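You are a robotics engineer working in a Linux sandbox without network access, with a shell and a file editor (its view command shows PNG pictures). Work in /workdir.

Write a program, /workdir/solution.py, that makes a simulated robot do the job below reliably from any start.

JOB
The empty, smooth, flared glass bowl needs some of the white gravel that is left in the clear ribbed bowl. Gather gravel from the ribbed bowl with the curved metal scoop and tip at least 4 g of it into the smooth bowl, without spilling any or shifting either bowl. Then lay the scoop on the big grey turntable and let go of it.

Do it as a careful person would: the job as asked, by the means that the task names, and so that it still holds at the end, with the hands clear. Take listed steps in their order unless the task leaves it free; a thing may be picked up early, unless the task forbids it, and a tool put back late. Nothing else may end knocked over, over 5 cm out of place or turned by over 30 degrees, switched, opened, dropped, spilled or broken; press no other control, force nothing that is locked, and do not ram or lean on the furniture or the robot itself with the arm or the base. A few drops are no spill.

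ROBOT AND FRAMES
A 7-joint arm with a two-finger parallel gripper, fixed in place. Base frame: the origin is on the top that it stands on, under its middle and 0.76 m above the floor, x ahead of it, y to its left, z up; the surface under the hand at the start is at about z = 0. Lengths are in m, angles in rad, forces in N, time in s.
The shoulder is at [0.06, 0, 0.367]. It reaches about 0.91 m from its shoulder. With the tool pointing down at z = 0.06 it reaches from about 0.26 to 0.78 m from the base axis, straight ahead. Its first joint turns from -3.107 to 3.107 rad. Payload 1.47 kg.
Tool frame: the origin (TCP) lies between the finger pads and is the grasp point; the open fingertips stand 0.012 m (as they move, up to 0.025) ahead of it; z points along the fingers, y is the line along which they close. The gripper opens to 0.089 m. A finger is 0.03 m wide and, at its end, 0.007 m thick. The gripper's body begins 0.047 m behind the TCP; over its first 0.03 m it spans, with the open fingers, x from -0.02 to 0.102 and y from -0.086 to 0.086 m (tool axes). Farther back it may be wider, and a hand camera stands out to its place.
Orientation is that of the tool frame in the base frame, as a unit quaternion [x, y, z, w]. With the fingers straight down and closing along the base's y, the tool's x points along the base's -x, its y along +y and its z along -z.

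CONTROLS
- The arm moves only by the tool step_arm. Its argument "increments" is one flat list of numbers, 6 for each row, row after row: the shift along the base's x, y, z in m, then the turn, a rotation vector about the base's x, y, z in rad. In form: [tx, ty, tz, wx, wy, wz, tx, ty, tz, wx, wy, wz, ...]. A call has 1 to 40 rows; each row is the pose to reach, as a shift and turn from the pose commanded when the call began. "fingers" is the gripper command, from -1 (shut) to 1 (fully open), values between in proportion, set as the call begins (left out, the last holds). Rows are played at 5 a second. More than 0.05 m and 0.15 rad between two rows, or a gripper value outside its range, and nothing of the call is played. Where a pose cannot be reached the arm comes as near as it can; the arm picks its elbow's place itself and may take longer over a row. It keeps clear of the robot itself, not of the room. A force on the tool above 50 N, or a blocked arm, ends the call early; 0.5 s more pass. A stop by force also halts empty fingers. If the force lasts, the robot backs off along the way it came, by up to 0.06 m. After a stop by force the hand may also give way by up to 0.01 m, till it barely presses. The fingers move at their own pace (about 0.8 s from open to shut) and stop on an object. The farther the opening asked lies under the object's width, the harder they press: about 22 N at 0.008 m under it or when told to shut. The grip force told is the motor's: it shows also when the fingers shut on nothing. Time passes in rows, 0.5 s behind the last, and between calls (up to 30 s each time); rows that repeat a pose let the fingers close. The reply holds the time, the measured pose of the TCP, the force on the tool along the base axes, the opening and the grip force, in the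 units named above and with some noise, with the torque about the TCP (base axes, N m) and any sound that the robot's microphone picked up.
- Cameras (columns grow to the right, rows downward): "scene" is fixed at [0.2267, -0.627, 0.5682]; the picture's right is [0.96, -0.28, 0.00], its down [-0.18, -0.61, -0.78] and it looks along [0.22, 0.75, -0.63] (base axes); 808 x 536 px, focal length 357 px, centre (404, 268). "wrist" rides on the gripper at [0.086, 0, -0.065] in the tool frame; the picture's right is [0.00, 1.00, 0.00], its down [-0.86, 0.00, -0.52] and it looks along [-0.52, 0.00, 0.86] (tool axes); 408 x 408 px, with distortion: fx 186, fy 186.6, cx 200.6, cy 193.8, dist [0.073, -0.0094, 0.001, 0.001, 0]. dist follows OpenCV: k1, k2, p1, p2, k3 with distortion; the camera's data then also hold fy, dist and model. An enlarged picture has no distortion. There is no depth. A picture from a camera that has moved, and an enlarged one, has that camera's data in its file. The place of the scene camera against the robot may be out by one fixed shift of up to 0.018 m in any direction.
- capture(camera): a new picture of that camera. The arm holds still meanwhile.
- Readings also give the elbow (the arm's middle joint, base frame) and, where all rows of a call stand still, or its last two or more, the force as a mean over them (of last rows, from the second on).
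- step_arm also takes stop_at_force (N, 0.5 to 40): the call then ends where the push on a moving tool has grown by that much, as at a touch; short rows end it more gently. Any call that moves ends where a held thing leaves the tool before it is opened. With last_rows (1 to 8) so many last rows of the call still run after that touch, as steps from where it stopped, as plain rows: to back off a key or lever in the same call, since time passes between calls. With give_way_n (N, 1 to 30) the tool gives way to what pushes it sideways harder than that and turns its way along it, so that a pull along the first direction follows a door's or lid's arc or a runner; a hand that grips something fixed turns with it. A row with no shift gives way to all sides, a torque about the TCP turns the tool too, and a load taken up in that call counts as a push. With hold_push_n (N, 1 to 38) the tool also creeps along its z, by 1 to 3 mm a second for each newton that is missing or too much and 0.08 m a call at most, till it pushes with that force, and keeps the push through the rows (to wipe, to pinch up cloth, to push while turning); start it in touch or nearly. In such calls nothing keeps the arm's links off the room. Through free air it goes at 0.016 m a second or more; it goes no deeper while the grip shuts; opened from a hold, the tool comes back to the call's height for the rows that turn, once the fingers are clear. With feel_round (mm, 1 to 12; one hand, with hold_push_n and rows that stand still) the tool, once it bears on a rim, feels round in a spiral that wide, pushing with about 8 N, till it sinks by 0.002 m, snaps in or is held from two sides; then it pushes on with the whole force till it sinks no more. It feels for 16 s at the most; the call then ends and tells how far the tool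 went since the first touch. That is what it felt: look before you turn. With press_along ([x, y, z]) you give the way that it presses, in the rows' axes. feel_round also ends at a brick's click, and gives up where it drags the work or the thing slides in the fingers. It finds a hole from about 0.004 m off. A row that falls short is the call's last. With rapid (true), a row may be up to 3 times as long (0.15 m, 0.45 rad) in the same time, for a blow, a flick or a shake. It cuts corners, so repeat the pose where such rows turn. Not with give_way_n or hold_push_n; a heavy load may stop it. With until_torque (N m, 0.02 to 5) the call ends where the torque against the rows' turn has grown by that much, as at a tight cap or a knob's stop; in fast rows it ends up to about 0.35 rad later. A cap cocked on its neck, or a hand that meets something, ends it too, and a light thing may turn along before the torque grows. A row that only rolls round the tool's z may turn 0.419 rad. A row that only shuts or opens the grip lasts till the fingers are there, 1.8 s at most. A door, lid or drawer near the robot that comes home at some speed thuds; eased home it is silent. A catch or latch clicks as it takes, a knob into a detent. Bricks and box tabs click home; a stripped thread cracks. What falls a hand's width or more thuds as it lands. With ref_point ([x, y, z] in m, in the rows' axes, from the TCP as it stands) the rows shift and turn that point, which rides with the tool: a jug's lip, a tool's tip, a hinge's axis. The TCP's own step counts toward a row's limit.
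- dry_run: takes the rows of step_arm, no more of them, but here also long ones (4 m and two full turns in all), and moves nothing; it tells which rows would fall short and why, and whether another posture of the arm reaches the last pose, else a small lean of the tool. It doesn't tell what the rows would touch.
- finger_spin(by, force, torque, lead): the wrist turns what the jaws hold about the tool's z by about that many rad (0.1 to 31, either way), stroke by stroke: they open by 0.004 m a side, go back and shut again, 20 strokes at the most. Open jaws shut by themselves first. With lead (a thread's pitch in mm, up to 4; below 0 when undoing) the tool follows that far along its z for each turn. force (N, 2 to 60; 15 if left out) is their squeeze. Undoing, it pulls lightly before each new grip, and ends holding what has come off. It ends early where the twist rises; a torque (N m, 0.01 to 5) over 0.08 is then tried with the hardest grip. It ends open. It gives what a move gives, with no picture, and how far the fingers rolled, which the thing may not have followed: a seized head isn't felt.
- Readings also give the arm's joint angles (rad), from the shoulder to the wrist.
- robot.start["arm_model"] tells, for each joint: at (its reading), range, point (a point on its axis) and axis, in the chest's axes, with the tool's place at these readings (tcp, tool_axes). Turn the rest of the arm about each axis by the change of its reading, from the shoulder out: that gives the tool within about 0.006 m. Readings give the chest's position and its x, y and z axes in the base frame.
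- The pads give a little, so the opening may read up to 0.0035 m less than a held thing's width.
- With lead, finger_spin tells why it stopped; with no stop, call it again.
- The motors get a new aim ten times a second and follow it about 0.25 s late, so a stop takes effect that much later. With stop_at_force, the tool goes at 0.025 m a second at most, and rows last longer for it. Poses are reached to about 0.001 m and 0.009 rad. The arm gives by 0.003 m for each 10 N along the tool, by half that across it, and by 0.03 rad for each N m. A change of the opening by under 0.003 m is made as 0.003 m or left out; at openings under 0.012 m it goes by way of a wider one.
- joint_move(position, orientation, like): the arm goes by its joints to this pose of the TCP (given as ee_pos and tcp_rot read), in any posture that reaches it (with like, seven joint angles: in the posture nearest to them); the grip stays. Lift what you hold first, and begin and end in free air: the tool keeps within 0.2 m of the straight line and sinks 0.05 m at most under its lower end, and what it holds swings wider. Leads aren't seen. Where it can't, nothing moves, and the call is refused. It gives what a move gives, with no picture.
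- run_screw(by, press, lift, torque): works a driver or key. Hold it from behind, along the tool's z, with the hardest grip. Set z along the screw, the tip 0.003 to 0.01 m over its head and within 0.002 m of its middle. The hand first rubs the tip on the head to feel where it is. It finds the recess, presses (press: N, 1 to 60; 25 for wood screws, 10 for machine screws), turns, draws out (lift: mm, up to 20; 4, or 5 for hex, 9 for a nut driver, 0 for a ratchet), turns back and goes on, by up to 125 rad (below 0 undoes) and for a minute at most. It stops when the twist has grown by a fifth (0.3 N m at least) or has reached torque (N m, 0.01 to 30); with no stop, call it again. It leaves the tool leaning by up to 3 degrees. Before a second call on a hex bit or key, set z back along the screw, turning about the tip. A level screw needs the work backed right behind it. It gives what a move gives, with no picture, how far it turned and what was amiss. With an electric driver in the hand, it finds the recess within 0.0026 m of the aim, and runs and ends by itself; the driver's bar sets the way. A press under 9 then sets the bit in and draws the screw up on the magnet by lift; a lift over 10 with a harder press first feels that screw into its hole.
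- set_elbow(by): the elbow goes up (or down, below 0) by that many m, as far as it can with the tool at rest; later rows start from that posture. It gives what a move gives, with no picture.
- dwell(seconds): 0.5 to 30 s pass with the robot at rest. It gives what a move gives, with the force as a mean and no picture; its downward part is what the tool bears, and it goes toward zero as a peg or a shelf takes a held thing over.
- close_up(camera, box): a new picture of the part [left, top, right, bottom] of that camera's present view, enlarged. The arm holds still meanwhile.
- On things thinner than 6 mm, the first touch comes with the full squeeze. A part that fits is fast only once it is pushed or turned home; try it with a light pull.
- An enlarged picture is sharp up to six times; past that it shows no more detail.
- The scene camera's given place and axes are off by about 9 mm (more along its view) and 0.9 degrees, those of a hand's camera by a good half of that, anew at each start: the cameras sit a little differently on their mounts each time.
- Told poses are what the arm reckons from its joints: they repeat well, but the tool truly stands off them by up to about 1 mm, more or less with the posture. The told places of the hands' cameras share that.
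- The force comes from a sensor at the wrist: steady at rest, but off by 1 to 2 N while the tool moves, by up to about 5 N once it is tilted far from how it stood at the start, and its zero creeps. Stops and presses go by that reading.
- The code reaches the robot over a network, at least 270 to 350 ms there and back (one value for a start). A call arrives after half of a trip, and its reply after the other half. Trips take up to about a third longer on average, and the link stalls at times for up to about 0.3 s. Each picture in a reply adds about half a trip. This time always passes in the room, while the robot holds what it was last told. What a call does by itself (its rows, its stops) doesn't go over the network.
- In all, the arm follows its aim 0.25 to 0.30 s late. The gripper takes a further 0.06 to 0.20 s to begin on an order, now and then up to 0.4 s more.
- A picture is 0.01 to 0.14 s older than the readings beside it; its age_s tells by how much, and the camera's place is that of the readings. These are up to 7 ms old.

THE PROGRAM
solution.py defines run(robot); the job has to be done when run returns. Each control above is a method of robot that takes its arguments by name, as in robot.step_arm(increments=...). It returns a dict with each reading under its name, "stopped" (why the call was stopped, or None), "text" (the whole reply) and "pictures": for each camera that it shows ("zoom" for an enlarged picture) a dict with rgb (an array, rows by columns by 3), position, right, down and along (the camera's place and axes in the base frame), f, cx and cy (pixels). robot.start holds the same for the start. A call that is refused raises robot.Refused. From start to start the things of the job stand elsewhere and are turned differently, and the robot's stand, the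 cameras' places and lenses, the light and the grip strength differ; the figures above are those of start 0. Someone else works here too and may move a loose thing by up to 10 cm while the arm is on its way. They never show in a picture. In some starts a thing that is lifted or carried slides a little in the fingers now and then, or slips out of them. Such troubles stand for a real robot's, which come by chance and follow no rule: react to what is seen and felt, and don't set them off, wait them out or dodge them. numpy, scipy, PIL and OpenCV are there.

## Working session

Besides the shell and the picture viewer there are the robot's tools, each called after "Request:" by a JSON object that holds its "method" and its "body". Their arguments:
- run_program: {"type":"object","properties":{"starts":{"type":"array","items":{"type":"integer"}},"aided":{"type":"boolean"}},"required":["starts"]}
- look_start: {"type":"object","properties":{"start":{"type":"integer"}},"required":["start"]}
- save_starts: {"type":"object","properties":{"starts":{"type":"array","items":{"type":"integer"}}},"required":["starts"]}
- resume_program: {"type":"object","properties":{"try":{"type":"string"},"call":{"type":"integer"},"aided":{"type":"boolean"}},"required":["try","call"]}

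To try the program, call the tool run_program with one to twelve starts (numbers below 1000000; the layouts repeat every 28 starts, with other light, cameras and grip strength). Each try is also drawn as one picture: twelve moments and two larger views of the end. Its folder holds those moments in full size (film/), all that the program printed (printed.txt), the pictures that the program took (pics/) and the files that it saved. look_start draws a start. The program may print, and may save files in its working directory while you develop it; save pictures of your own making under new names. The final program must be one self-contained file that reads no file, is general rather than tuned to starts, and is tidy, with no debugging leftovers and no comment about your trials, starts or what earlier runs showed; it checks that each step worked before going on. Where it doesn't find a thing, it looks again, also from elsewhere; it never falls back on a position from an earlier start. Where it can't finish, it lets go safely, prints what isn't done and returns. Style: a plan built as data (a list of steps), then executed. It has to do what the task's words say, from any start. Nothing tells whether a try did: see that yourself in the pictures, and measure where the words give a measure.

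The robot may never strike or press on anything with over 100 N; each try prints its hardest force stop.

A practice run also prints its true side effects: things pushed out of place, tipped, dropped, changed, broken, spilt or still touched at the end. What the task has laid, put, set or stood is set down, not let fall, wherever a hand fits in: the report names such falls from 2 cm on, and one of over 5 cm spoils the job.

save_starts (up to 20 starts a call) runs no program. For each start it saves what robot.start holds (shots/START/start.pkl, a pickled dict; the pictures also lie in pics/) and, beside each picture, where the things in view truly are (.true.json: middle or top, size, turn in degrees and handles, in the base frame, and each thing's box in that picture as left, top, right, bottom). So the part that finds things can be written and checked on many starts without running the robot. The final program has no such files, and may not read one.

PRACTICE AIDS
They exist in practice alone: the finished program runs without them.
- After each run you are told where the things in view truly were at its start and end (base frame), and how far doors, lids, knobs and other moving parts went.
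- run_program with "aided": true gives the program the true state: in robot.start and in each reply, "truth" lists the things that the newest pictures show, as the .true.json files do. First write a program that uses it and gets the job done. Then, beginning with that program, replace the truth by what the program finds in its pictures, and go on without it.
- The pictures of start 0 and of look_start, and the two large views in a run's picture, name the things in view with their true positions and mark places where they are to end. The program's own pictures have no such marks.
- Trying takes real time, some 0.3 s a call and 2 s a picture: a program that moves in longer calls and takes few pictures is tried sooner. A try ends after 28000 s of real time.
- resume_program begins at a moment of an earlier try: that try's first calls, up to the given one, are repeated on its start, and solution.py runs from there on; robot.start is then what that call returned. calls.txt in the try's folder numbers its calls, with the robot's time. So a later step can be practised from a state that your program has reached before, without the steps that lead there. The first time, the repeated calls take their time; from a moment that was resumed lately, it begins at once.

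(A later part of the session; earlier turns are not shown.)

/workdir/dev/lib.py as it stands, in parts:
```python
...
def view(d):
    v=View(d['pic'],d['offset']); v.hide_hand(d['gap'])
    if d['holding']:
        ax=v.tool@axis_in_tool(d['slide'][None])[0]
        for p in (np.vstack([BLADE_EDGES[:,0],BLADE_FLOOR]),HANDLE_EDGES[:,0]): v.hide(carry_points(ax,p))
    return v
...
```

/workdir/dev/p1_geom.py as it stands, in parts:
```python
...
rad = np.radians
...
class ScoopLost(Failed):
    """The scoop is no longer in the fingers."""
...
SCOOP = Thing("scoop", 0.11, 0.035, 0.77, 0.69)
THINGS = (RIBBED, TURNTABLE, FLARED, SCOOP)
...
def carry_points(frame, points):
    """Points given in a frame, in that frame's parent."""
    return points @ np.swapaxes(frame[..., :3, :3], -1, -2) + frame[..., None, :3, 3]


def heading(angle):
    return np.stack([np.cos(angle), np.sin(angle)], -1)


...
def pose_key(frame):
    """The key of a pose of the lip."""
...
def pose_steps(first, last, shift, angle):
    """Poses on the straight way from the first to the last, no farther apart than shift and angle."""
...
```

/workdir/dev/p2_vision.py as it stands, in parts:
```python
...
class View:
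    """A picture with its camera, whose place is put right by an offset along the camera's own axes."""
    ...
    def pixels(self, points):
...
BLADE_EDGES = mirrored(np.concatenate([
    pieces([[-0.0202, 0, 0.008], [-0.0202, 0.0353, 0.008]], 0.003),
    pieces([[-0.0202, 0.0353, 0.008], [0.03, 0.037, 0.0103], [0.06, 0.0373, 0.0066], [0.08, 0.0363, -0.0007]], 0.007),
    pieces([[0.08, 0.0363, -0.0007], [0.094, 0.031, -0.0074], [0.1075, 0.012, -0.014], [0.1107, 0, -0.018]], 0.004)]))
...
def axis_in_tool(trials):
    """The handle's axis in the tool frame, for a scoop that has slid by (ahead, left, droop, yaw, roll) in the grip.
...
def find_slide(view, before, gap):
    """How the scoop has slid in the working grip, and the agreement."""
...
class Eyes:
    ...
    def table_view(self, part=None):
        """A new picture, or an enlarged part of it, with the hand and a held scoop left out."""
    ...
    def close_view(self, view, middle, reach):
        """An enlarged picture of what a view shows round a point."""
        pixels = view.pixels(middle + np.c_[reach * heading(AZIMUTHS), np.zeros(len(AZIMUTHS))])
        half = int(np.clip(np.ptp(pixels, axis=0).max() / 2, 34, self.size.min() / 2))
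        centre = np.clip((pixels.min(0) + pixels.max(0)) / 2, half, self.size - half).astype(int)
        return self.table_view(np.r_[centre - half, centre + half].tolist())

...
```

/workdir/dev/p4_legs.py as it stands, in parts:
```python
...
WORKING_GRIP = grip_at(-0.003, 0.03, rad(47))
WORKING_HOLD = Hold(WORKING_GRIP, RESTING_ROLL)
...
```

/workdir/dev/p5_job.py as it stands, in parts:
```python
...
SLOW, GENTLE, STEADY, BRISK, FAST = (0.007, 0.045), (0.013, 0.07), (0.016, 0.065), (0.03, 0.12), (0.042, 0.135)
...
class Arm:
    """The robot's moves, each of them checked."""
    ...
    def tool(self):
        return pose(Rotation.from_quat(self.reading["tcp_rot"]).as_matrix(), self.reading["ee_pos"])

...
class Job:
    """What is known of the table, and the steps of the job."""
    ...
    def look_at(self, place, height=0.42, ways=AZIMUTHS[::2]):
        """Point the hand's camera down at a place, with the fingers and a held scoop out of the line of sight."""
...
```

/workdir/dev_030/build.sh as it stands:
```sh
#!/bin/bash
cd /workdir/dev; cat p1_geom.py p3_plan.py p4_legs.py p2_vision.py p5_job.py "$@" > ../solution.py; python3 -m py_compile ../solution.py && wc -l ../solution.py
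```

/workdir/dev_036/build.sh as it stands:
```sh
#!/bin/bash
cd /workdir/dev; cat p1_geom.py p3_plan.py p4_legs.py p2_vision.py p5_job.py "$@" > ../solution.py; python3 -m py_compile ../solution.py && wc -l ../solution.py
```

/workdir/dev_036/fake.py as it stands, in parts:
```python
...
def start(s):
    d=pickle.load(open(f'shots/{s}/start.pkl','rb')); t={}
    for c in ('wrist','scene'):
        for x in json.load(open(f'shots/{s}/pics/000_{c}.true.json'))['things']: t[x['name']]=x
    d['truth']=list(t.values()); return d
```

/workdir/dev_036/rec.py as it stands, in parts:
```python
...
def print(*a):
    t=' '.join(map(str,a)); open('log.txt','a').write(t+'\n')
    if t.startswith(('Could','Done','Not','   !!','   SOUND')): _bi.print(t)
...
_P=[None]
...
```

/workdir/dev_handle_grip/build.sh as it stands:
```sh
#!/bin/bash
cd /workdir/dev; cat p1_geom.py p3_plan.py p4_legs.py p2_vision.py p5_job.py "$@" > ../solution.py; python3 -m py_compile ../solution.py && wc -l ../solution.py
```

Request:
{"method": "run_program", "body": {"starts": [79,81,82,83,84,85,86,87,88,89,90,91]}}

```text
start 79: the program ran to its end; ended at 106 s after 48 calls; force stops 0; side effects: none; picture: runs/038_start79/film.png
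truly, at the start (base frame, m): metal scoop middle [0.63, 0.026, 0.021], turned -86.0 degrees; ribbed bowl middle [0.223, 0.365, 0.044], turned -83.0 degrees; flared bowl middle [0.524, 0.308, 0.047], turned 15.0 degrees; turntable top [0.792, 0.278, 0.027], turned 0.0 degrees; black can trigger middle [0.189, 0.64, 0.201], turned to -0.0 degrees (shut 0.0, open 17.0); black spray paint can middle [0.22, 0.64, 0.114], turned 0.0 degrees; gold can trigger middle [0.316, 0.69, 0.201], turned to -0.0 degrees (shut 0.0, open 17.0); gold spray paint can middle [0.34, 0.71, 0.114], turned 40.0 degrees; small clay pot middle [0.11, 0.705, 0.04], turned 0.0 degrees; paint remover bottle trigger middle [-0.184, 0.687, 0.225], turned to -0.0 degrees (shut 0.0, open 20.0); sponge middle [-0.135, 0.57, 0.016]; paint remover bottle middle [-0.15, 0.7, 0.135], turned 20.0 degrees
truly, at the end (base frame, m): metal scoop middle [0.787, 0.28, 0.047], turned -150.0 degrees; ribbed bowl middle [0.223, 0.365, 0.044], turned -83.0 degrees; flared bowl middle [0.524, 0.308, 0.047], turned 15.0 degrees; turntable top [0.792, 0.278, 0.027], turned 0.0 degrees; turntable plate middle [0.792, 0.278, 0.022], turned to -0.3 degrees (shut 0.0, open 360.0); loaded glue stick middle [0.666, 0.532, 0.092], slid to 0.03 (shut 0.0, open 0.1); glue gun middle [0.647, 0.513, 0.031], turned 45.0 degrees; glue gun trigger middle [0.649, 0.515, 0.038], turned to -0.0 degrees (shut 0.0, open 18.0); round wooden plaque middle [1.0, 0.2, 0.006], turned 20.0 degrees; wire stand middle [0.629, 0.494, 0.015], turned to -0.0 degrees (shut 0.0, open 60.0); sheet of paper middle [0.59, 0.489, 0.003], its own corners [[0.468, 0.452, 0.016], [0.572, 0.361, 0.001], [0.715, 0.523, 0.001], [0.612, 0.613, 0.018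]], 100% lying open; outlet switch middle [1.06, 0.322, 0.039], turned to 14.0 degrees (shut -14.0, open 14.0); glue gun plug middle [1.06, 0.4, 0.041], turned 0.0 degrees
truly, parts that move: black can trigger turns from 0 (shut) to 17 (open) degrees: -0 at the start, -0 to -0 on the way, -0 at the end; gold can trigger turns from 0 (shut) to 17 (open) degrees: -0 at the start, -0 to -0 on the way, -0 at the end; paint remover bottle trigger turns from 0 (shut) to 20 (open) degrees: -0 at the start, -0 to -0 on the way, -0 at the end; loaded glue stick slides from 0 (shut) to 100 (open) mm: 30 at the start, 30 to 30 on the way, 30 at the end; glue gun trigger turns from 0 (shut) to 18 (open) degrees: -0 at the start, -0 to -0 on the way, -0 at the end; wire stand turns from 0 (shut) to 60 (open) degrees: -0 at the start, -0 to -0 on the way, -0 at the end; turntable plate turns from 0 (shut) to 360 (open) degrees: 0 at the start, -0.3 to 0 on the way, -0.3 at the end; outlet switch turns from -14 (shut) to 14 (open) degrees: 14 at the start, 14 to 14 on the way, 14 at the end
Done: about 17 g of gravel show in the smooth bowl, and the scoop lies on the turntable.

start 81: the program ran to its end; ended at 106 s after 50 calls; force stops 0; side effects: none; picture: runs/038_start81/film.png
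truly, at the start (base frame, m): metal scoop middle [0.475, 0.035, 0.021], turned -167.0 degrees; ribbed bowl middle [0.211, 0.325, 0.044], turned -40.0 degrees; flared bowl middle [0.46, 0.29, 0.047], turned 0.0 degrees; turntable top [0.792, 0.278, 0.027], turned 0.0 degrees; black can trigger middle [0.189, 0.64, 0.201], turned to -0.0 degrees (shut 0.0, open 17.0); black spray paint can middle [0.22, 0.64, 0.114], turned 0.0 degrees; gold can trigger middle [0.316, 0.69, 0.201], turned to -0.0 degrees (shut 0.0, open 17.0); bag of wooden balls middle [-0.134, 0.322, 0.007], its own corners [[-0.092, 0.253, 0.006], [-0.054, 0.317, 0.004], [-0.175, 0.39, 0.007], [-0.213, 0.326, 0.008]], 96% lying open
truly, at the end (base frame, m): metal scoop middle [0.79, 0.285, 0.047], turned -151.0 degrees; ribbed bowl middle [0.211, 0.325, 0.044], turned -40.0 degrees; flared bowl middle [0.46, 0.29, 0.047], turned 0.0 degrees; turntable top [0.792, 0.278, 0.027], turned -1.0 degrees; turntable plate middle [0.792, 0.278, 0.022], turned to -0.7 degrees (shut 0.0, open 360.0); loaded glue stick middle [0.666, 0.532, 0.092], slid to 0.03 (shut 0.0, open 0.1); glue gun middle [0.647, 0.513, 0.031], turned 45.0 degrees; glue gun trigger middle [0.649, 0.515, 0.038], turned to -0.0 degrees (shut 0.0, open 18.0); wire stand middle [0.629, 0.494, 0.015], turned to -0.0 degrees (shut 0.0, open 60.0); round wooden plaque middle [1.0, 0.2, 0.006], turned 20.0 degrees; outlet switch middle [1.06, 0.322, 0.039], turned to 14.0 degrees (shut -14.0, open 14.0); sheet of paper middle [0.59, 0.489, 0.003], its own corners [[0.468, 0.452, 0.016], [0.572, 0.361, 0.001], [0.715, 0.523, 0.001], [0.612, 0.613, 0.018]], 100% lying open; glue gun plug middle [1.06, 0.4, 0.041], turned 0.0 degrees
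truly, parts that move: black can trigger turns from 0 (shut) to 17 (open) degrees: -0 at the start, -0 to -0 on the way, -0 at the end; gold can trigger turns from 0 (shut) to 17 (open) degrees: -0 at the start, -0 to -0 on the way, -0 at the end; loaded glue stick slides from 0 (shut) to 100 (open) mm: 30 at the start, 30 to 30 on the way, 30 at the end; wire stand turns from 0 (shut) to 60 (open) degrees: -0 at the start, -0 to -0 on the way, -0 at the end; glue gun trigger turns from 0 (shut) to 18 (open) degrees: -0 at the start, -0 to -0 on the way, -0 at the end; turntable plate turns from 0 (shut) to 360 (open) degrees: 0 at the start, -0.7 to 0 on the way, -0.7 at the end; outlet switch turns from -14 (shut) to 14 (open) degrees: 14 at the start, 14 to 14 on the way, 14 at the end
Done: about 14 g of gravel show in the smooth bowl, and the scoop lies on the turntable.

start 82: the program ran to its end; ended at 140 s after 64 calls; force stops 0; side effects: none; picture: runs/038_start82/film.png
truly, at the start (base frame, m): metal scoop middle [0.728, -0.078, 0.021], turned -95.0 degrees; ribbed bowl middle [0.287, 0.244, 0.044], turned -172.0 degrees; flared bowl middle [0.56, 0.189, 0.047], turned -75.0 degrees; turntable top [0.842, 0.228, 0.027], turned 0.0 degrees; sheet of paper middle [0.64, 0.439, 0.003], its own corners [[0.518, 0.402, 0.016], [0.622, 0.311, 0.001], [0.765, 0.473, 0.001], [0.662, 0.563, 0.018]], 100% lying open; black spray paint can middle [0.27, 0.59, 0.114], turned 0.0 degrees; wire stand middle [0.679, 0.444, 0.015], turned to -0.0 degrees (shut 0.0, open 60.0); loaded glue stick middle [0.716, 0.482, 0.092], slid to 0.03 (shut 0.0, open 0.1); glue gun middle [0.697, 0.463, 0.031], turned 45.0 degrees; glue gun trigger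 middle [0.699, 0.465, 0.038], turned to -0.0 degrees (shut 0.0, open 18.0); gold spray paint can middle [0.39, 0.66, 0.114], turned 40.0 degrees; large wooden ball middle [0.535, 0.637, 0.017], turned 0.0 degrees; large wooden ball middle [0.564, 0.635, 0.017], turned -134.0 degrees; large wooden ball middle [0.593, 0.633, 0.017], turned 92.0 degrees; large wooden ball middle [0.541, 0.665, 0.017], turned 23.0 degrees; ball tray middle [0.58, 0.65, 0.012], turned -4.0 degrees
truly, at the end (base frame, m): metal scoop middle [0.845, 0.227, 0.048], turned -149.0 degrees; ribbed bowl middle [0.287, 0.244, 0.044], turned -172.0 degrees; flared bowl middle [0.56, 0.189, 0.047], turned -75.0 degrees; turntable top [0.842, 0.228, 0.027], turned 0.0 degrees; turntable plate middle [0.842, 0.228, 0.022], turned to 0.5 degrees (shut 0.0, open 360.0); loaded glue stick middle [0.716, 0.482, 0.092], slid to 0.03 (shut 0.0, open 0.1); glue gun middle [0.697, 0.463, 0.031], turned 45.0 degrees; glue gun trigger middle [0.699, 0.465, 0.038], turned to -0.0 degrees (shut 0.0, open 18.0); round wooden plaque middle [1.05, 0.15, 0.006], turned 20.0 degrees; wire stand middle [0.679, 0.444, 0.015], turned to -0.0 degrees (shut 0.0, open 60.0); outlet switch middle [1.11, 0.272, 0.039], turned to 14.0 degrees (shut -14.0, open 14.0); sheet of paper middle [0.64, 0.439, 0.003], its own corners [[0.518, 0.402, 0.016], [0.622, 0.311, 0.001], [0.765, 0.473, 0.001], [0.662, 0.563, 0.018]], 100% lying open; glue gun plug middle [1.11, 0.35, 0.041], turned 0.0 degrees
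truly, parts that move: wire stand turns from 0 (shut) to 60 (open) degrees: -0 at the start, -0 to -0 on the way, -0 at the end; loaded glue stick slides from 0 (shut) to 100 (open) mm: 30 at the start, 30 to 30 on the way, 30 at the end; glue gun trigger turns from 0 (shut) to 18 (open) degrees: -0 at the start, -0 to -0 on the way, -0 at the end; turntable plate turns from 0 (shut) to 360 (open) degrees: 0 at the start, -0.5 to 0.5 on the way, 0.5 at the end; outlet switch turns from -14 (shut) to 14 (open) degrees: 14 at the start, 14 to 14 on the way, 14 at the end
Could not turn the scoop to the hand: the scoop has moved.
Done: about 24 g of gravel show in the smooth bowl, and the scoop lies on the turntable.

start 83: the program ran to its end; ended at 101 s after 46 calls; force stops 0; side effects: none; picture: runs/038_start83/film.png
truly, at the start (base frame, m): metal scoop middle [0.518, 0.056, 0.021], turned 121.0 degrees; ribbed bowl middle [0.076, 0.455, 0.044], turned -68.0 degrees; flared bowl middle [0.37, 0.307, 0.047], turned -99.0 degrees; turntable top [0.692, 0.278, 0.027], turned 0.0 degrees; sheet of paper middle [0.49, 0.489, 0.003], its own corners [[0.368, 0.452, 0.016], [0.472, 0.361, 0.001], [0.615, 0.523, 0.001], [0.512, 0.613, 0.018]], 100% lying open; loaded glue stick middle [0.566, 0.532, 0.092], slid to 0.03 (shut 0.0, open 0.1); wire stand middle [0.529, 0.494, 0.015], turned to -0.0 degrees (shut 0.0, open 60.0); glue gun middle [0.547, 0.513, 0.031], turned 45.0 degrees; turntable plate middle [0.692, 0.278, 0.022], turned to 0.0 degrees (shut 0.0, open 360.0); black spray paint can middle [0.12, 0.64, 0.114], turned 0.0 degrees; gold spray paint can middle [0.24, 0.71, 0.114], turned 40.0 degrees
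truly, at the end (base frame, m): metal scoop middle [0.694, 0.283, 0.047], turned 150.0 degrees; ribbed bowl middle [0.076, 0.455, 0.044], turned -68.0 degrees; flared bowl middle [0.37, 0.307, 0.047], turned -99.0 degrees; turntable top [0.692, 0.278, 0.027], turned -1.0 degrees; turntable plate middle [0.692, 0.278, 0.022], turned to -0.7 degrees (shut 0.0, open 360.0); loaded glue stick middle [0.566, 0.532, 0.092], slid to 0.03 (shut 0.0, open 0.1); glue gun middle [0.547, 0.513, 0.031], turned 45.0 degrees; glue gun trigger middle [0.549, 0.515, 0.038], turned to -0.0 degrees (shut 0.0, open 18.0); wire stand middle [0.529, 0.494, 0.015], turned to -0.0 degrees (shut 0.0, open 60.0); sheet of paper middle [0.49, 0.489, 0.003], its own corners [[0.368, 0.452, 0.016], [0.472, 0.361, 0.001], [0.615, 0.523, 0.001], [0.512, 0.613, 0.018]], 100% lying open; round wooden plaque middle [0.9, 0.2, 0.006], turned 20.0 degrees; glue gun cord middle [0.777, 0.553, 0.011]; outlet switch middle [0.96, 0.322, 0.039], turned to 14.0 degrees (shut -14.0, open 14.0); glue gun plug middle [0.96, 0.4, 0.041], turned 0.0 degrees
truly, parts that move: loaded glue stick slides from 0 (shut) to 100 (open) mm: 30 at the start, 30 to 30 on the way, 30 at the end; wire stand turns from 0 (shut) to 60 (open) degrees: -0 at the start, -0 to -0 on the way, -0 at the end; turntable plate turns from 0 (shut) to 360 (open) degrees: 0 at the start, -0.7 to 0 on the way, -0.7 at the end; gold can trigger turns from 0 (shut) to 17 (open) degrees: -0 at the start, -0 to -0 on the way, -0 at the end; paint remover bottle trigger turns from 0 (shut) to 20 (open) degrees: -0 at the start, -0 to -0 on the way, -0 at the end; glue gun trigger turns from 0 (shut) to 18 (open) degrees: -0 at the start, -0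 to -0 on the way, -0 at the end; outlet switch turns from -14 (shut) to 14 (open) degrees: 14 at the start, 14 to 14 on the way, 14 at the end
Done: about 15 g of gravel show in the smooth bowl, and the scoop lies on the turntable.

start 84: the program ran to its end; ended at 91 s after 41 calls; force stops 0; side effects: none; picture: runs/038_start84/film.png
truly, at the start (base frame, m): metal scoop middle [0.796, -0.006, 0.021], turned -162.0 degrees; ribbed bowl middle [0.325, 0.26, 0.044], turned 5.0 degrees; flared bowl middle [0.597, 0.283, 0.047], turned 32.0 degrees; turntable top [0.842, 0.278, 0.027], turned 0.0 degrees
truly, at the end (base frame, m): metal scoop middle [0.842, 0.288, 0.047], turned -151.0 degrees; ribbed bowl middle [0.325, 0.26, 0.044], turned 6.0 degrees; flared bowl middle [0.597, 0.283, 0.047], turned 31.0 degrees; turntable top [0.842, 0.278, 0.027], turned -1.0 degrees; turntable plate middle [0.842, 0.278, 0.022], turned to -1.3 degrees (shut 0.0, open 360.0); loaded glue stick middle [0.716, 0.532, 0.092], slid to 0.03 (shut 0.0, open 0.1); glue gun middle [0.697, 0.513, 0.031], turned 45.0 degrees; glue gun trigger middle [0.699, 0.515, 0.038], turned to -0.0 degrees (shut 0.0, open 18.0); round wooden plaque middle [1.05, 0.2, 0.006], turned 20.0 degrees; wire stand middle [0.679, 0.494, 0.015], turned to -0.0 degrees (shut 0.0, open 60.0); outlet switch middle [1.11, 0.322, 0.039], turned to 14.0 degrees (shut -14.0, open 14.0); sheet of paper middle [0.64, 0.489, 0.003], its own corners [[0.518, 0.452, 0.016], [0.622, 0.361, 0.001], [0.765, 0.523, 0.001], [0.662, 0.613, 0.018]], 100% lying open; glue gun plug middle [1.11, 0.4, 0.041], turned 0.0 degrees; glue gun cord middle [0.927, 0.553, 0.011]
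truly, parts that move: turntable plate turns from 0 (shut) to 360 (open) degrees: 0 at the start, -1.3 to 0 on the way, -1.3 at the end; loaded glue stick slides from 0 (shut) to 100 (open) mm: 30 at the start, 30 to 30 on the way, 30 at the end; outlet switch turns from -14 (shut) to 14 (open) degrees: 14 at the start, 14 to 14 on the way, 14 at the end; wire stand turns from 0 (shut) to 60 (open) degrees: -0 at the start, -0 to -0 on the way, -0 at the end; glue gun trigger turns from 0 (shut) to 18 (open) degrees: -0 at the start, -0 to -0 on the way, -0 at the end
Done: about 18 g of gravel show in the smooth bowl, and the scoop lies on the turntable.

start 85: the program ran to its end; ended at 107 s after 49 calls; force stops 0; side effects: none; picture: runs/038_start85/film.png
truly, at the start (base frame, m): metal scoop middle [0.492, -0.02, 0.021], turned 8.0 degrees; ribbed bowl middle [0.083, 0.37, 0.044], turned 101.0 degrees; flared bowl middle [0.399, 0.251, 0.047], turned -65.0 degrees; turntable top [0.742, 0.278, 0.027], turned 0.0 degrees; sheet of paper middle [0.54, 0.489, 0.003], its own corners [[0.418, 0.452, 0.016], [0.522, 0.361, 0.001], [0.665, 0.523, 0.001], [0.562, 0.613, 0.018]], 100% lying open; wire stand middle [0.579, 0.494, 0.015], turned to -0.0 degrees (shut 0.0, open 60.0); loaded glue stick middle [0.616, 0.532, 0.092], slid to 0.03 (shut 0.0, open 0.1); glue gun middle [0.597, 0.513, 0.031], turned 45.0 degrees; glue gun trigger middle [0.599, 0.515, 0.038], turned to -0.0 degrees (shut 0.0, open 18.0)
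truly, at the end (base frame, m): metal scoop middle [0.738, 0.278, 0.047], turned -120.0 degrees; ribbed bowl middle [0.083, 0.37, 0.044], turned 101.0 degrees; flared bowl middle [0.399, 0.251, 0.047], turned -65.0 degrees; turntable top [0.742, 0.278, 0.027], turned 0.0 degrees; turntable plate middle [0.742, 0.278, 0.022], turned to -0.2 degrees (shut 0.0, open 360.0); loaded glue stick middle [0.616, 0.532, 0.092], slid to 0.03 (shut 0.0, open 0.1); round wooden plaque middle [0.95, 0.2, 0.006], turned 20.0 degrees; glue gun middle [0.597, 0.513, 0.031], turned 45.0 degrees; outlet switch middle [1.01, 0.322, 0.039], turned to 14.0 degrees (shut -14.0, open 14.0); glue gun trigger middle [0.599, 0.515, 0.038], turned to -0.0 degrees (shut 0.0, open 18.0); wire stand middle [0.579, 0.494, 0.015], turned to -0.0 degrees (shut 0.0, open 60.0); glue gun plug middle [1.01, 0.4, 0.041], turned 0.0 degrees; sheet of paper middle [0.54, 0.489, 0.003], its own corners [[0.418, 0.452, 0.016], [0.522, 0.361, 0.001], [0.665, 0.523, 0.001], [0.562, 0.613, 0.018]], 100% lying open
truly, parts that move: wire stand turns from 0 (shut) to 60 (open) degrees: -0 at the start, -0 to -0 on the way, -0 at the end; loaded glue stick slides from 0 (shut) to 100 (open) mm: 30 at the start, 30 to 30 on the way, 30 at the end; glue gun trigger turns from 0 (shut) to 18 (open) degrees: -0 at the start, -0 to -0 on the way, -0 at the end; gold can trigger turns from 0 (shut) to 17 (open) degrees: -0 at the start, -0 to -0 on the way, -0 at the end; turntable plate turns from 0 (shut) to 360 (open) degrees: 0 at the start, -0.2 to 0 on the way, -0.2 at the end; outlet switch turns from -14 (shut) to 14 (open) degrees: 14 at the start, 14 to 14 on the way, 14 at the end
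Done: about 14 g of gravel show in the smooth bowl, and the scoop lies on the turntable.

start 86: the program ran to its end; ended at 99 s after 47 calls; force stops 0; side effects: none; picture: runs/038_start86/film.png
truly, at the start (base frame, m): metal scoop middle [0.599, -0.046, 0.021], turned -145.0 degrees; ribbed bowl middle [0.206, 0.344, 0.044], turned -73.0 degrees; flared bowl middle [0.488, 0.197, 0.047], turned -130.0 degrees; turntable top [0.742, 0.228, 0.027], turned 0.0 degrees
truly, at the end (base frame, m): metal scoop middle [0.743, 0.231, 0.047], turned -136.0 degrees; ribbed bowl middle [0.206, 0.344, 0.044], turned -73.0 degrees; flared bowl middle [0.488, 0.197, 0.047], turned -130.0 degrees; turntable top [0.742, 0.228, 0.027], turned -1.0 degrees; turntable plate middle [0.742, 0.228, 0.022], turned to -0.6 degrees (shut 0.0, open 360.0); loaded glue stick middle [0.616, 0.482, 0.092], slid to 0.03 (shut 0.0, open 0.1); glue gun middle [0.597, 0.463, 0.031], turned 45.0 degrees; glue gun trigger middle [0.599, 0.465, 0.038], turned to -0.0 degrees (shut 0.0, open 18.0); round wooden plaque middle [0.95, 0.15, 0.006], turned 20.0 degrees; wire stand middle [0.579, 0.444, 0.015], turned to -0.0 degrees (shut 0.0, open 60.0); outlet switch middle [1.01, 0.272, 0.039], turned to 14.0 degrees (shut -14.0, open 14.0); sheet of paper middle [0.54, 0.439, 0.003], its own corners [[0.418, 0.402, 0.016], [0.522, 0.311, 0.001], [0.665, 0.473, 0.001], [0.562, 0.563, 0.018]], 100% lying open; glue gun plug middle [1.01, 0.35, 0.041], turned 0.0 degrees
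truly, parts that move: gold can trigger turns from 0 (shut) to 17 (open) degrees: -0 at the start, -0 to -0 on the way, -0 at the end; loaded glue stick slides from 0 (shut) to 100 (open) mm: 30 at the start, 30 to 30 on the way, 30 at the end; glue gun trigger turns from 0 (shut) to 18 (open) degrees: -0 at the start, -0 to -0 on the way, -0 at the end; wire stand turns from 0 (shut) to 60 (open) degrees: -0 at the start, -0 to -0 on the way, -0 at the end; turntable plate turns from 0 (shut) to 360 (open) degrees: 0 at the start, -0.6 to 0 on the way, -0.6 at the end; outlet switch turns from -14 (shut) to 14 (open) degrees: 14 at the start, 14 to 14 on the way, 14 at the end
Done: about 16 g of gravel show in the smooth bowl, and the scoop lies on the turntable.

start 87: the program ran to its end; ended at 109 s after 50 calls; force stops 0; side effects: none; picture: runs/038_start87/film.png
truly, at the start (base frame, m): metal scoop middle [0.62, 0.009, 0.021], turned -122.0 degrees; ribbed bowl middle [0.266, 0.373, 0.044], turned -114.0 degrees; flared bowl middle [0.533, 0.258, 0.047], turned -83.0 degrees; turntable top [0.842, 0.278, 0.027], turned 0.0 degrees; black spray paint can middle [0.27, 0.64, 0.114], turned 0.0 degrees; gold spray paint can middle [0.39, 0.71, 0.114], turned 40.0 degrees
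truly, at the end (base frame, m): metal scoop middle [0.843, 0.27, 0.047], turned -165.0 degrees; ribbed bowl middle [0.266, 0.373, 0.044], turned -114.0 degrees; flared bowl middle [0.533, 0.258, 0.047], turned -83.0 degrees; turntable top [0.842, 0.278, 0.027], turned 0.0 degrees; turntable plate middle [0.842, 0.278, 0.022], turned to -0.1 degrees (shut 0.0, open 360.0); loaded glue stick middle [0.716, 0.532, 0.092], slid to 0.03 (shut 0.0, open 0.1); glue gun middle [0.697, 0.513, 0.031], turned 45.0 degrees; glue gun trigger middle [0.699, 0.515, 0.038], turned to -0.0 degrees (shut 0.0, open 18.0); wire stand middle [0.679, 0.494, 0.015], turned to -0.0 degrees (shut 0.0, open 60.0); round wooden plaque middle [1.05, 0.2, 0.006], turned 20.0 degrees; sheet of paper middle [0.64, 0.489, 0.003], its own corners [[0.518, 0.452, 0.016], [0.622, 0.361, 0.001], [0.765, 0.523, 0.001], [0.662, 0.613, 0.018]], 100% lying open; outlet switch middle [1.11, 0.322, 0.039], turned to 14.0 degrees (shut -14.0, open 14.0); glue gun plug middle [1.11, 0.4, 0.041], turned 0.0 degrees
truly, parts that move: black can trigger turns from 0 (shut) to 17 (open) degrees: -0 at the start, -0 to -0 on the way, -0 at the end; gold can trigger turns from 0 (shut) to 17 (open) degrees: -0 at the start, -0 to -0 on the way, -0 at the end; loaded glue stick slides from 0 (shut) to 100 (open) mm: 30 at the start, 30 to 30 on the way, 30 at the end; turntable plate turns from 0 (shut) to 360 (open) degrees: 0 at the start, -0.2 to 0.2 on the way, -0.1 at the end; wire stand turns from 0 (shut) to 60 (open) degrees: -0 at the start, -0 to -0 on the way, -0 at the end; glue gun trigger turns from 0 (shut) to 18 (open) degrees: -0 at the start, -0 to -0 on the way, -0 at the end; outlet switch turns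 from -14 (shut) to 14 (open) degrees: 14 at the start, 14 to 14 on the way, 14 at the end
Done: about 12 g of gravel show in the smooth bowl, and the scoop lies on the turntable.

start 88: the program ran to its end; ended at 105 s after 47 calls; force stops 0; side effects: none; picture: runs/038_start88/film.png
truly, at the start (base frame, m): metal scoop middle [0.561, 0.035, 0.021], turned -77.0 degrees; ribbed bowl middle [0.178, 0.42, 0.044], turned -176.0 degrees; flared bowl middle [0.429, 0.295, 0.047], turned -97.0 degrees; turntable top [0.742, 0.278, 0.027], turned 0.0 degrees
truly, at the end (base frame, m): metal scoop middle [0.739, 0.282, 0.047], turned -135.0 degrees; ribbed bowl middle [0.178, 0.42, 0.044], turned -176.0 degrees; flared bowl middle [0.429, 0.295, 0.047], turned -97.0 degrees; turntable top [0.742, 0.278, 0.027], turned 0.0 degrees; turntable plate middle [0.742, 0.278, 0.022], turned to 0.4 degrees (shut 0.0, open 360.0); loaded glue stick middle [0.616, 0.532, 0.092], slid to 0.03 (shut 0.0, open 0.1); glue gun middle [0.597, 0.513, 0.031], turned 45.0 degrees; glue gun trigger middle [0.599, 0.515, 0.038], turned to -0.0 degrees (shut 0.0, open 18.0); round wooden plaque middle [0.95, 0.2, 0.006], turned 20.0 degrees; wire stand middle [0.579, 0.494, 0.015], turned to -0.0 degrees (shut 0.0, open 60.0); outlet switch middle [1.01, 0.322, 0.039], turned to 14.0 degrees (shut -14.0, open 14.0); sheet of paper middle [0.54, 0.489, 0.003], its own corners [[0.418, 0.452, 0.016], [0.522, 0.361, 0.001], [0.665, 0.523, 0.001], [0.562, 0.613, 0.018]], 100% lying open; glue gun plug middle [1.01, 0.4, 0.041], turned 0.0 degrees
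truly, parts that move: gold can trigger turns from 0 (shut) to 17 (open) degrees: -0 at the start, -0 to -0 on the way, -0 at the end; loaded glue stick slides from 0 (shut) to 100 (open) mm: 30 at the start, 30 to 30 on the way, 30 at the end; wire stand turns from 0 (shut) to 60 (open) degrees: -0 at the start, -0 to -0 on the way, -0 at the end; turntable plate turns from 0 (shut) to 360 (open) degrees: 0 at the start, 0 to 0.4 on the way, 0.4 at the end; outlet switch turns from -14 (shut) to 14 (open) degrees: 14 at the start, 14 to 14 on the way, 14 at the end; glue gun trigger turns from 0 (shut) to 18 (open) degrees: -0 at the start, -0 to -0 on the way, -0 at the end
Done: about 20 g of gravel show in the smooth bowl, and the scoop lies on the turntable.

start 89: the program ran to its end; ended at 103 s after 50 calls; force stops 0; side effects: none; picture: runs/038_start89/film.png
truly, at the start (base frame, m): metal scoop middle [0.631, 0.029, 0.021], turned 150.0 degrees; ribbed bowl middle [0.215, 0.407, 0.044], turned -149.0 degrees; flared bowl middle [0.522, 0.29, 0.047], turned -116.0 degrees; turntable top [0.792, 0.278, 0.027], turned 0.0 degrees; sheet of paper middle [0.59, 0.489, 0.003], its own corners [[0.468, 0.452, 0.016], [0.572, 0.361, 0.001], [0.715, 0.523, 0.001], [0.612, 0.613, 0.018]], 100% lying open; loaded glue stick middle [0.666, 0.532, 0.092], slid to 0.03 (shut 0.0, open 0.1); wire stand middle [0.629, 0.494, 0.015], turned to -0.0 degrees (shut 0.0, open 60.0); glue gun middle [0.647, 0.513, 0.031], turned 45.0 degrees; turntable plate middle [0.792, 0.278, 0.022], turned to 0.0 degrees (shut 0.0, open 360.0); glue gun trigger middle [0.649, 0.515, 0.038], turned to -0.0 degrees (shut 0.0, open 18.0)
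truly, at the end (base frame, m): metal scoop middle [0.795, 0.281, 0.047], turned 180.0 degrees; ribbed bowl middle [0.215, 0.407, 0.044], turned -148.0 degrees; flared bowl middle [0.522, 0.29, 0.047], turned -116.0 degrees; turntable top [0.792, 0.278, 0.027], turned 0.0 degrees; turntable plate middle [0.792, 0.278, 0.022], turned to 0.2 degrees (shut 0.0, open 360.0); loaded glue stick middle [0.666, 0.532, 0.092], slid to 0.03 (shut 0.0, open 0.1); glue gun middle [0.647, 0.513, 0.031], turned 45.0 degrees; glue gun trigger middle [0.649, 0.515, 0.038], turned to -0.0 degrees (shut 0.0, open 18.0); wire stand middle [0.629, 0.494, 0.015], turned to -0.0 degrees (shut 0.0, open 60.0); sheet of paper middle [0.59, 0.489, 0.003], its own corners [[0.468, 0.452, 0.016], [0.572, 0.361, 0.001], [0.715, 0.523, 0.001], [0.612, 0.613, 0.018]], 100% lying open; round wooden plaque middle [1.0, 0.2, 0.006], turned 20.0 degrees; outlet switch middle [1.06, 0.322, 0.039], turned to 14.0 degrees (shut -14.0, open 14.0); glue gun plug middle [1.06, 0.4, 0.041], turned 0.0 degrees; glue gun cord middle [0.877, 0.553, 0.011]
truly, parts that move: loaded glue stick slides from 0 (shut) to 100 (open) mm: 30 at the start, 30 to 30 on the way, 30 at the end; wire stand turns from 0 (shut) to 60 (open) degrees: -0 at the start, -0 to -0 on the way, -0 at the end; turntable plate turns from 0 (shut) to 360 (open) degrees: 0 at the start, 0 to 0.3 on the way, 0.2 at the end; glue gun trigger turns from 0 (shut) to 18 (open) degrees: -0 at the start, -0 to -0 on the way, -0 at the end; black can trigger turns from 0 (shut) to 17 (open) degrees: -0 at the start, -0 to -0 on the way, -0 at the end; gold can trigger turns from 0 (shut) to 17 (open) degrees: -0 at the start, -0 to -0 on the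 way, -0 at the end; outlet switch turns from -14 (shut) to 14 (open) degrees: 14 at the start, 14 to 14 on the way, 14 at the end
Done: about 17 g of gravel show in the smooth bowl, and the scoop lies on the turntable.

start 90: the program ran to its end; ended at 123 s after 58 calls; force stops 0; side effects: none; picture: runs/038_start90/film.png
truly, at the start (base frame, m): metal scoop middle [0.504, -0.462, 0.021], turned -108.0 degrees; ribbed bowl middle [0.347, 0.038, 0.044], turned -167.0 degrees; flared bowl middle [0.569, -0.155, 0.047], turned 15.0 degrees; turntable top [0.757, -0.363, 0.027], turned -45.0 degrees
truly, at the end (base frame, m): metal scoop middle [0.769, -0.369, 0.047], turned 135.0 degrees; ribbed bowl middle [0.347, 0.038, 0.044], turned -167.0 degrees; flared bowl middle [0.569, -0.155, 0.047], turned 15.0 degrees; turntable top [0.757, -0.363, 0.027], turned -45.0 degrees; turntable plate middle [0.757, -0.363, 0.022], turned to 0.0 degrees (shut 0.0, open 360.0); loaded glue stick middle [0.847, -0.094, 0.092], slid to 0.03 (shut 0.0, open 0.1); glue gun middle [0.82, -0.095, 0.031], turned 0.0 degrees; wire stand middle [0.794, -0.095, 0.015], turned to -0.0 degrees (shut 0.0, open 60.0); sheet of paper middle [0.763, -0.072, 0.003], its own corners [[0.651, -0.011, 0.016], [0.66, -0.149, 0.001], [0.875, -0.135, 0.001], [0.866, 0.001, 0.018]], 100% lying open; round wooden plaque middle [0.849, -0.565, 0.006], turned -25.0 degrees; outlet switch middle [0.978, -0.522, 0.039], turned to 14.0 degrees (shut -14.0, open 14.0); glue gun cord middle [1.011, -0.229, 0.011]; glue gun plug middle [1.033, -0.466, 0.041], turned -45.0 degrees
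truly, parts that move: black can trigger turns from 0 (shut) to 17 (open) degrees: -0 at the start, -0 to -0 on the way, -0 at the end; gold can trigger turns from 0 (shut) to 17 (open) degrees: -0 at the start, -0 to -0 on the way, -0 at the end; turntable plate turns from 0 (shut) to 360 (open) degrees: 0 at the start, 0 to 0.2 on the way, 0 at the end; wire stand turns from 0 (shut) to 60 (open) degrees: -0 at the start, -0 to -0 on the way, -0 at the end; outlet switch turns from -14 (shut) to 14 (open) degrees: 14 at the start, 14 to 14 on the way, 14 at the end; loaded glue stick slides from 0 (shut) to 100 (open) mm: 30 at the start, 30 to 30 on the way, 30 at the end
Done: about 20 g of gravel show in the smooth bowl, and the scoop lies on the turntable.

start 91: the program ran to its end; ended at 94 s after 43 calls; force stops 0; side effects: none; picture: runs/038_start91/film.png
truly, at the start (base frame, m): metal scoop middle [0.34, -0.364, 0.021], turned 30.0 degrees; ribbed bowl middle [0.317, 0.19, 0.044], turned 168.0 degrees; flared bowl middle [0.493, -0.044, 0.047], turned 49.0 degrees; turntable top [0.686, -0.292, 0.027], turned -45.0 degrees
truly, at the end (base frame, m): metal scoop middle [0.683, -0.285, 0.047], turned -164.0 degrees; ribbed bowl middle [0.317, 0.19, 0.044], turned 168.0 degrees; flared bowl middle [0.493, -0.044, 0.047], turned 49.0 degrees; turntable top [0.686, -0.292, 0.027], turned -46.0 degrees; turntable plate middle [0.686, -0.292, 0.022], turned to -0.9 degrees (shut 0.0, open 360.0); round wooden plaque middle [0.778, -0.495, 0.006], turned -25.0 degrees; loaded glue stick middle [0.776, -0.024, 0.092], slid to 0.03 (shut 0.0, open 0.1); outlet switch middle [0.907, -0.451, 0.039], turned to 14.0 degrees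 (shut -14.0, open 14.0); glue gun middle [0.75, -0.024, 0.031], turned 0.0 degrees; glue gun trigger middle [0.752, -0.024, 0.038], turned to -0.0 degrees (shut 0.0, open 18.0); glue gun plug middle [0.962, -0.396, 0.041], turned -45.0 degrees; wire stand middle [0.723, -0.024, 0.015], turned to -0.0 degrees (shut 0.0, open 60.0)
truly, parts that move: black can trigger turns from 0 (shut) to 17 (open) degrees: -0 at the start, -0 to -0 on the way, -0 at the end; gold can trigger turns from 0 (shut) to 17 (open) degrees: -0 at the start, -0 to -0 on the way, -0 at the end; turntable plate turns from 0 (shut) to 360 (open) degrees: 0 at the start, -1.1 to 0 on the way, -0.9 at the end; loaded glue stick slides from 0 (shut) to 100 (open) mm: 30 at the start, 30 to 30 on the way, 30 at the end; wire stand turns from 0 (shut) to 60 (open) degrees: -0 at the start, -0 to -0 on the way, -0 at the end; glue gun trigger turns from 0 (shut) to 18 (open) degrees: -0 at the start, -0 to -0 on the way, -0 at the end; outlet switch turns from -14 (shut) to 14 (open) degrees: 14 at the start, 14 to 14 on the way, 14 at the end
Done: about 18 g of gravel show in the smooth bowl, and the scoop lies on the turntable.
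```

```bash
cd /workdir; cp solution.py /workdir/dev/solution_038.py; for r in runs/038_*; do echo -n "${r#runs/038_start}: "; grep "close\|stop:\|count\|slide" $r/log.txt | sed -E 's/^ +//; s/ +/ /g; s/stop: row ([0-9]+): the (held|force)[^[]*\[[^]]*\] z ([0-9.]+).*/STOP \2 \3/; s/#[0-9]+ slide \[[^]]*\] (a[0-9.]+) gap 0.0/\1:/; s/count_load -> /L/; s/count_pebbles -> /P/' | tr '\n' ' '; echo; done
```

```text
79: close [] 0.074 a0.87:74 a0.80:74 a0.80:74 L8 a0.79:74 a0.73:736 L0 a0.87:736 STOP force 0.0581 P20 
81: close [] 0.0742 a0.86:742 a0.81:742 a0.80:742 L8 a0.62:742 a0.89:742 L0 a0.84:742 STOP force 0.0567 P17 
82: close [12] 0.0218 close [] 0.0741 a0.91:741 a0.85:741 a0.68:741 L12 a0.72:741 a0.88:741 L0 a0.86:741 STOP force 0.0562 P28 
83: close [] 0.0741 a0.95:741 a0.84:741 a0.78:741 L6 a0.79:741 a0.82:737 L0 a0.89:737 STOP force 0.0572 P18 
84: close [] 0.0744 a0.87:744 a0.91:744 a0.77:744 L7 a0.74:744 a0.82:744 L0 a0.84:744 STOP force 0.0581 P21 
85: close [] 0.0741 a0.93:741 a0.82:741 a0.75:741 L11 a0.79:741 a0.74:741 L0 a0.87:741 STOP force 0.0568 P17 
86: close [] 0.0745 a0.84:745 a0.82:745 a0.74:745 L10 a0.85:745 a0.89:745 L0 a0.89:745 STOP force 0.0571 P19 
87: close [] 0.0745 a0.90:745 a0.88:739 a0.75:732 L5 a0.84:728 a0.72:728 L0 a0.76:644 STOP force 0.0514 P14 
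88: close [] 0.0741 a0.89:741 a0.81:741 a0.77:741 L12 a0.83:741 a0.88:741 L0 a0.88:741 STOP force 0.0575 P23 
89: close [] 0.0741 a0.92:741 a0.86:745 a0.75:745 L11 a0.79:745 a0.86:745 L0 a0.88:745 STOP force 0.0569 P20 
90: close [0] 0.0736 close [] 0.074 a0.85:74 a0.82:74 a0.68:74 L7 a0.80:74 a0.83:74 L0 a0.81:732 STOP force 0.0563 P24 
91: close [] 0.0744 a0.96:744 a0.89:744 a0.76:744 L10 a0.76:744 a0.79:744 L0 a0.88:744 STOP force 0.0567 P21 
```

View /workdir/runs/038_start87/film.png

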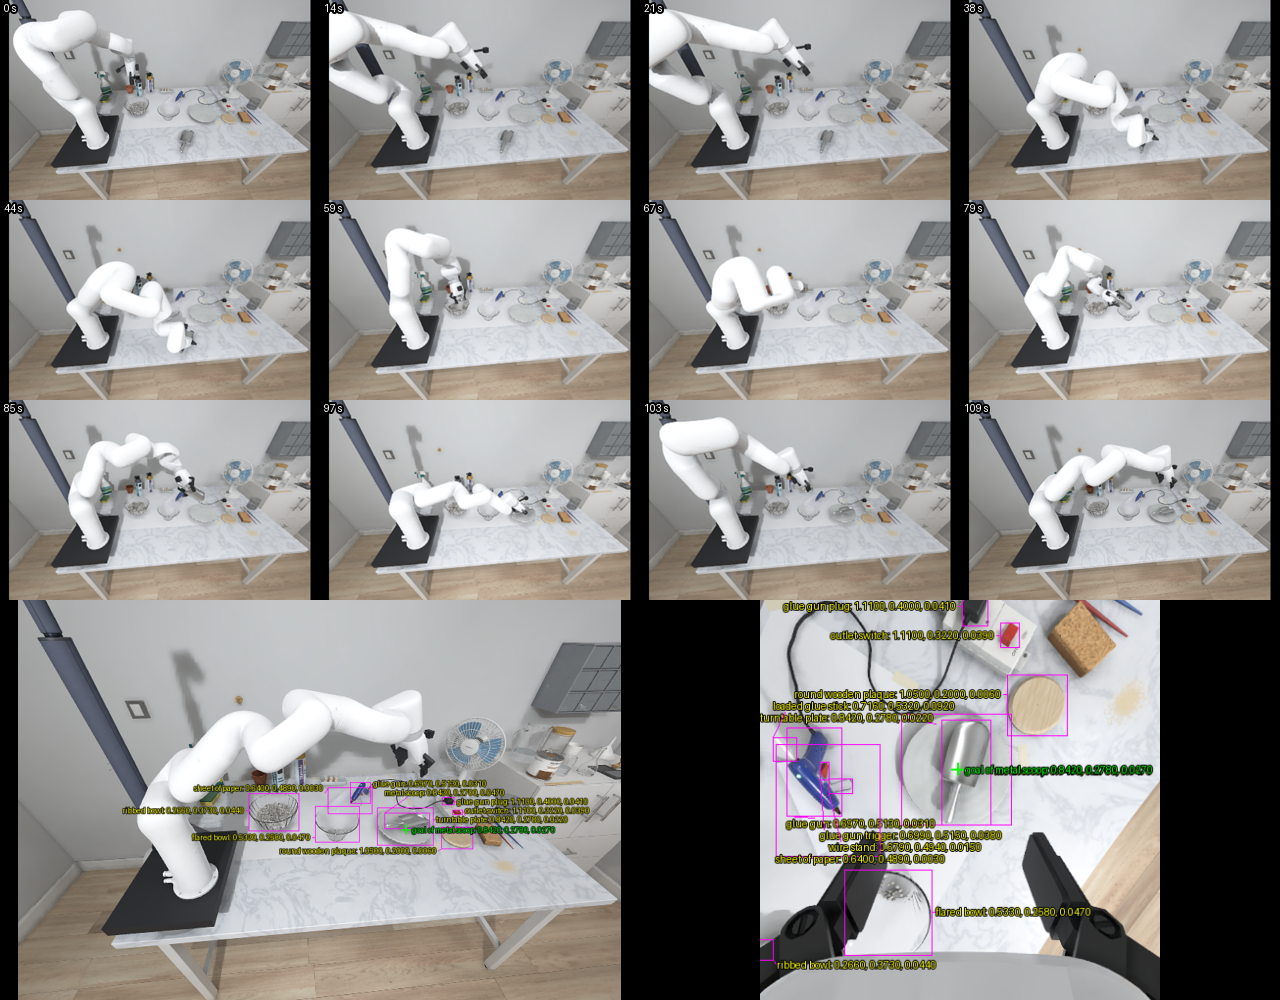

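```bash
cd /workdir; grep "slide\|route" runs/038_start87/log.txt | cut -c1-150; python3 - <<'E'
import sys; sys.path.insert(0,'dev'); from lib import *
ims=[]
for f in sorted(glob.glob('runs/038_start87/*.pkl')):
    n=int(f.split('/')[-1][:3]); d=rec('038_start87',n)
    if d.get('holding'):
        v=View(d['pic'],d['offset']); im=v.rgb.copy(); s,a=find_slide(v,d['slide'],d['gap'])
        for e in v.pixels(carry_points(v.tool@axis_in_tool(s[None])[0],BLADE_EDGES)): cv2.circle(im,tuple(np.round(e[0]).astype(int)),1,(255,0,0),-1)
        ims.append(cv2.resize(im,(400,400)))
cv2.imwrite('pics/s87.png',np.vstack([np.hstack(ims[:3]),np.hstack(ims[3:6])])[...,::-1])
E
```

```text
      route ease 1.39 [[58.0, 0.0, 0.0], [133.0, -4.0, 0.0], [133.0, 66.0, 0.0]]
      #11 slide [-0.6 -0.4 -2.5 -0.1  1.5] a0.90 gap 0.0745
      route ease 1.00 [[133.0, -4.0, 0.0], [133.0, 66.0, 0.0], [133.0, -4.0, 0.0], [138.0, 40.0, 0.0]]
      #12 slide [ 3.3 -0.4 -3.  -0.9 -3. ] a0.88 gap 0.0739
      route ease 1.00 [[132.0, -4.0, 0.0], [132.0, 66.0, 0.0], [132.0, -4.0, 0.0], [137.0, 40.0, 0.0]]
      #13 slide [-0.5 -0.7 -0.9 -2.9 -6. ] a0.75 gap 0.0732
      route ease 1.00 [[90.0, -4.0, 0.0], [90.0, 33.0, 23.0]]
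      #14 slide [-1.3 -2.3 -1.9 -1.6 -7.4] a0.84 gap 0.0728
      #15 slide [-1.6 -1.2 -2.2 -3.3 -3.9] a0.72 gap 0.0728
      route ease 0.38 [[15.0, 0.0, 0.0]]
      #16 slide [ -0.3  -1.6  -3.6  -2.8 -35. ] a0.76 gap 0.0644
```

View /workdir/pics/s87.png

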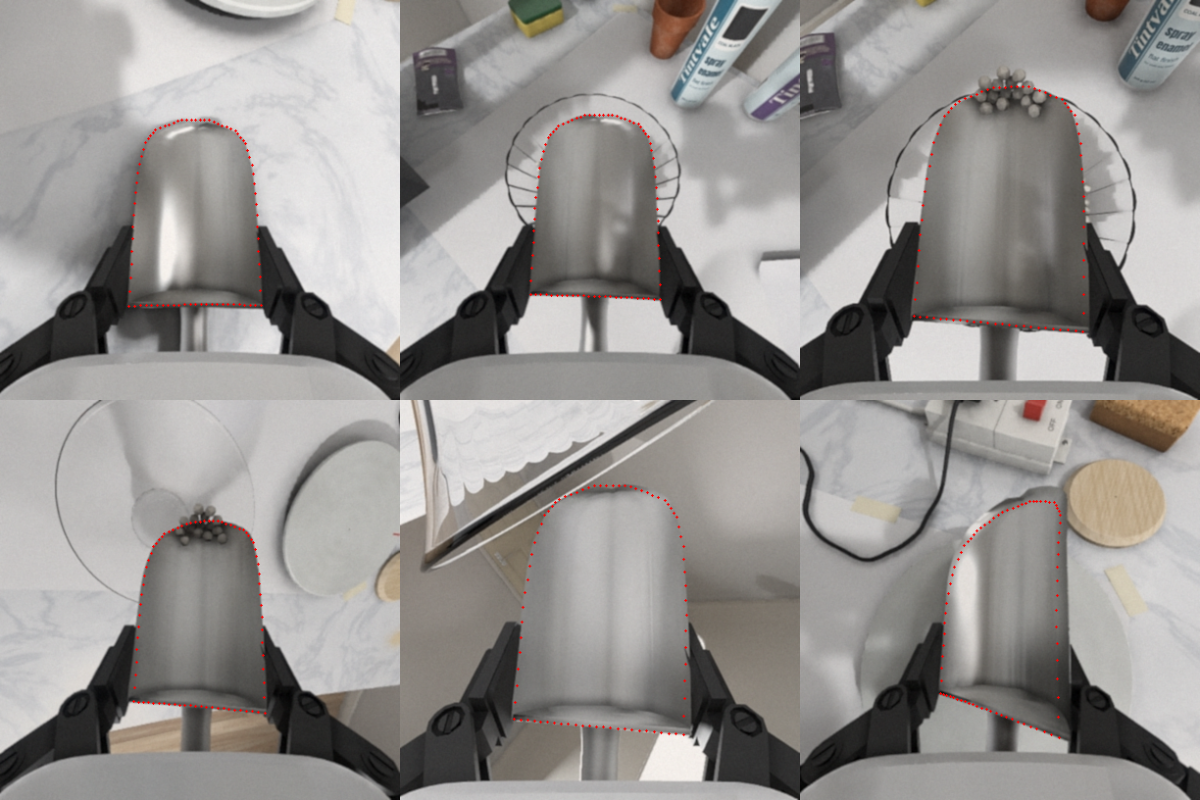

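```bash
cd /workdir/dev; cat > x_drop.py <<'E'

# ---- experiment: let go at a random moment, and see how the scoop lands
class _End(Exception): pass
_D={'rng':None,'left':0,'n':0}
PHASES=[('bringscoop',.05,.5),('gather',.05,.42),('tip',.3,.6),('layscoop',.02,.4)]
def _draw():
    r=_D['rng']; p=PHASES[r.choice(4,p=[.2,.3,.25,.25])]; _D['tag']=p[0]; _D['left']=r.uniform(p[1],p[2]); _D['at']=_D['left']
_try_rows=Arm.try_rows
def _tr(self,aims,**o):
    if self.holding is WORKING_HOLD and _P[0].tag==_D.get('tag') and 'fingers' not in o:
        prev=self.tool
        for i,a in enumerate(aims):
            _D['left']-=np.linalg.norm(a[:3,3]-prev[:3,3]); prev=a
            key=pose_key(a@np.linalg.inv(WORKING_GRIP)); tilt=np.degrees(np.hypot(*key[4:]))
            if _D['left']<0 and not(_D['tag']=='tip' and tilt<60):
                if i: _try_rows(self,aims[:i],**o)
                self.holding=None; _try_rows(self,pose_steps(self.tool,a,*FAST),fingers=.9); _D['n']+=1
                _D['msg']='DROP %s %.2f tilt %.0f z %.3f'%(_D['tag'],_D['at'],tilt,key[2]); _D['tag']=None
                raise ScoopLost('let go')
    return _try_rows(self,aims,**o)
Arm.try_rows=_tr
_recover=Job.recover
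def _rc(self,trouble):
    _recover(self,trouble)
    if 'msg' in _D and isinstance(trouble,ScoopLost):
        _P[0].tag='drop'; self.look_at(self.places[SCOOP],.45); self.eyes.view(); t=_P[0].known['metal scoop']
        near={th.name[:3]:round(float(np.linalg.norm(self.places[th]-t['centre'][:2])),3) for th in THINGS[:3]}
        _bi.print(_D.pop('msg'),'-> tilt',t['tilt'],'c',t['centre'],'h',t['handles'][0][:3],near)
        if t['tilt']>25 or t['centre'][2]>.055 or _D['n']>=4:
            if not RECOVER:
                for w in (0,120,240):
                    if self.look_at(np.array(t['centre'])+np.r_[.1*heading(rad(w)),0],.38): v=self.eyes.table_view(); self.eyes.close_view(v,np.array(t['centre']),.15)
                raise _End
        else: _draw()
Job.recover=_rc
RECOVER=False
_run2=run
def run(robot):
    _D['rng']=np.random.default_rng(int(np.asarray(robot.start['pictures']['wrist']['rgb']).sum())); _draw()
    try: _run2(robot)
    except _End: pass
E
./build.sh rec.py x_drop.py
```

```text
1528 ../solution.py
```

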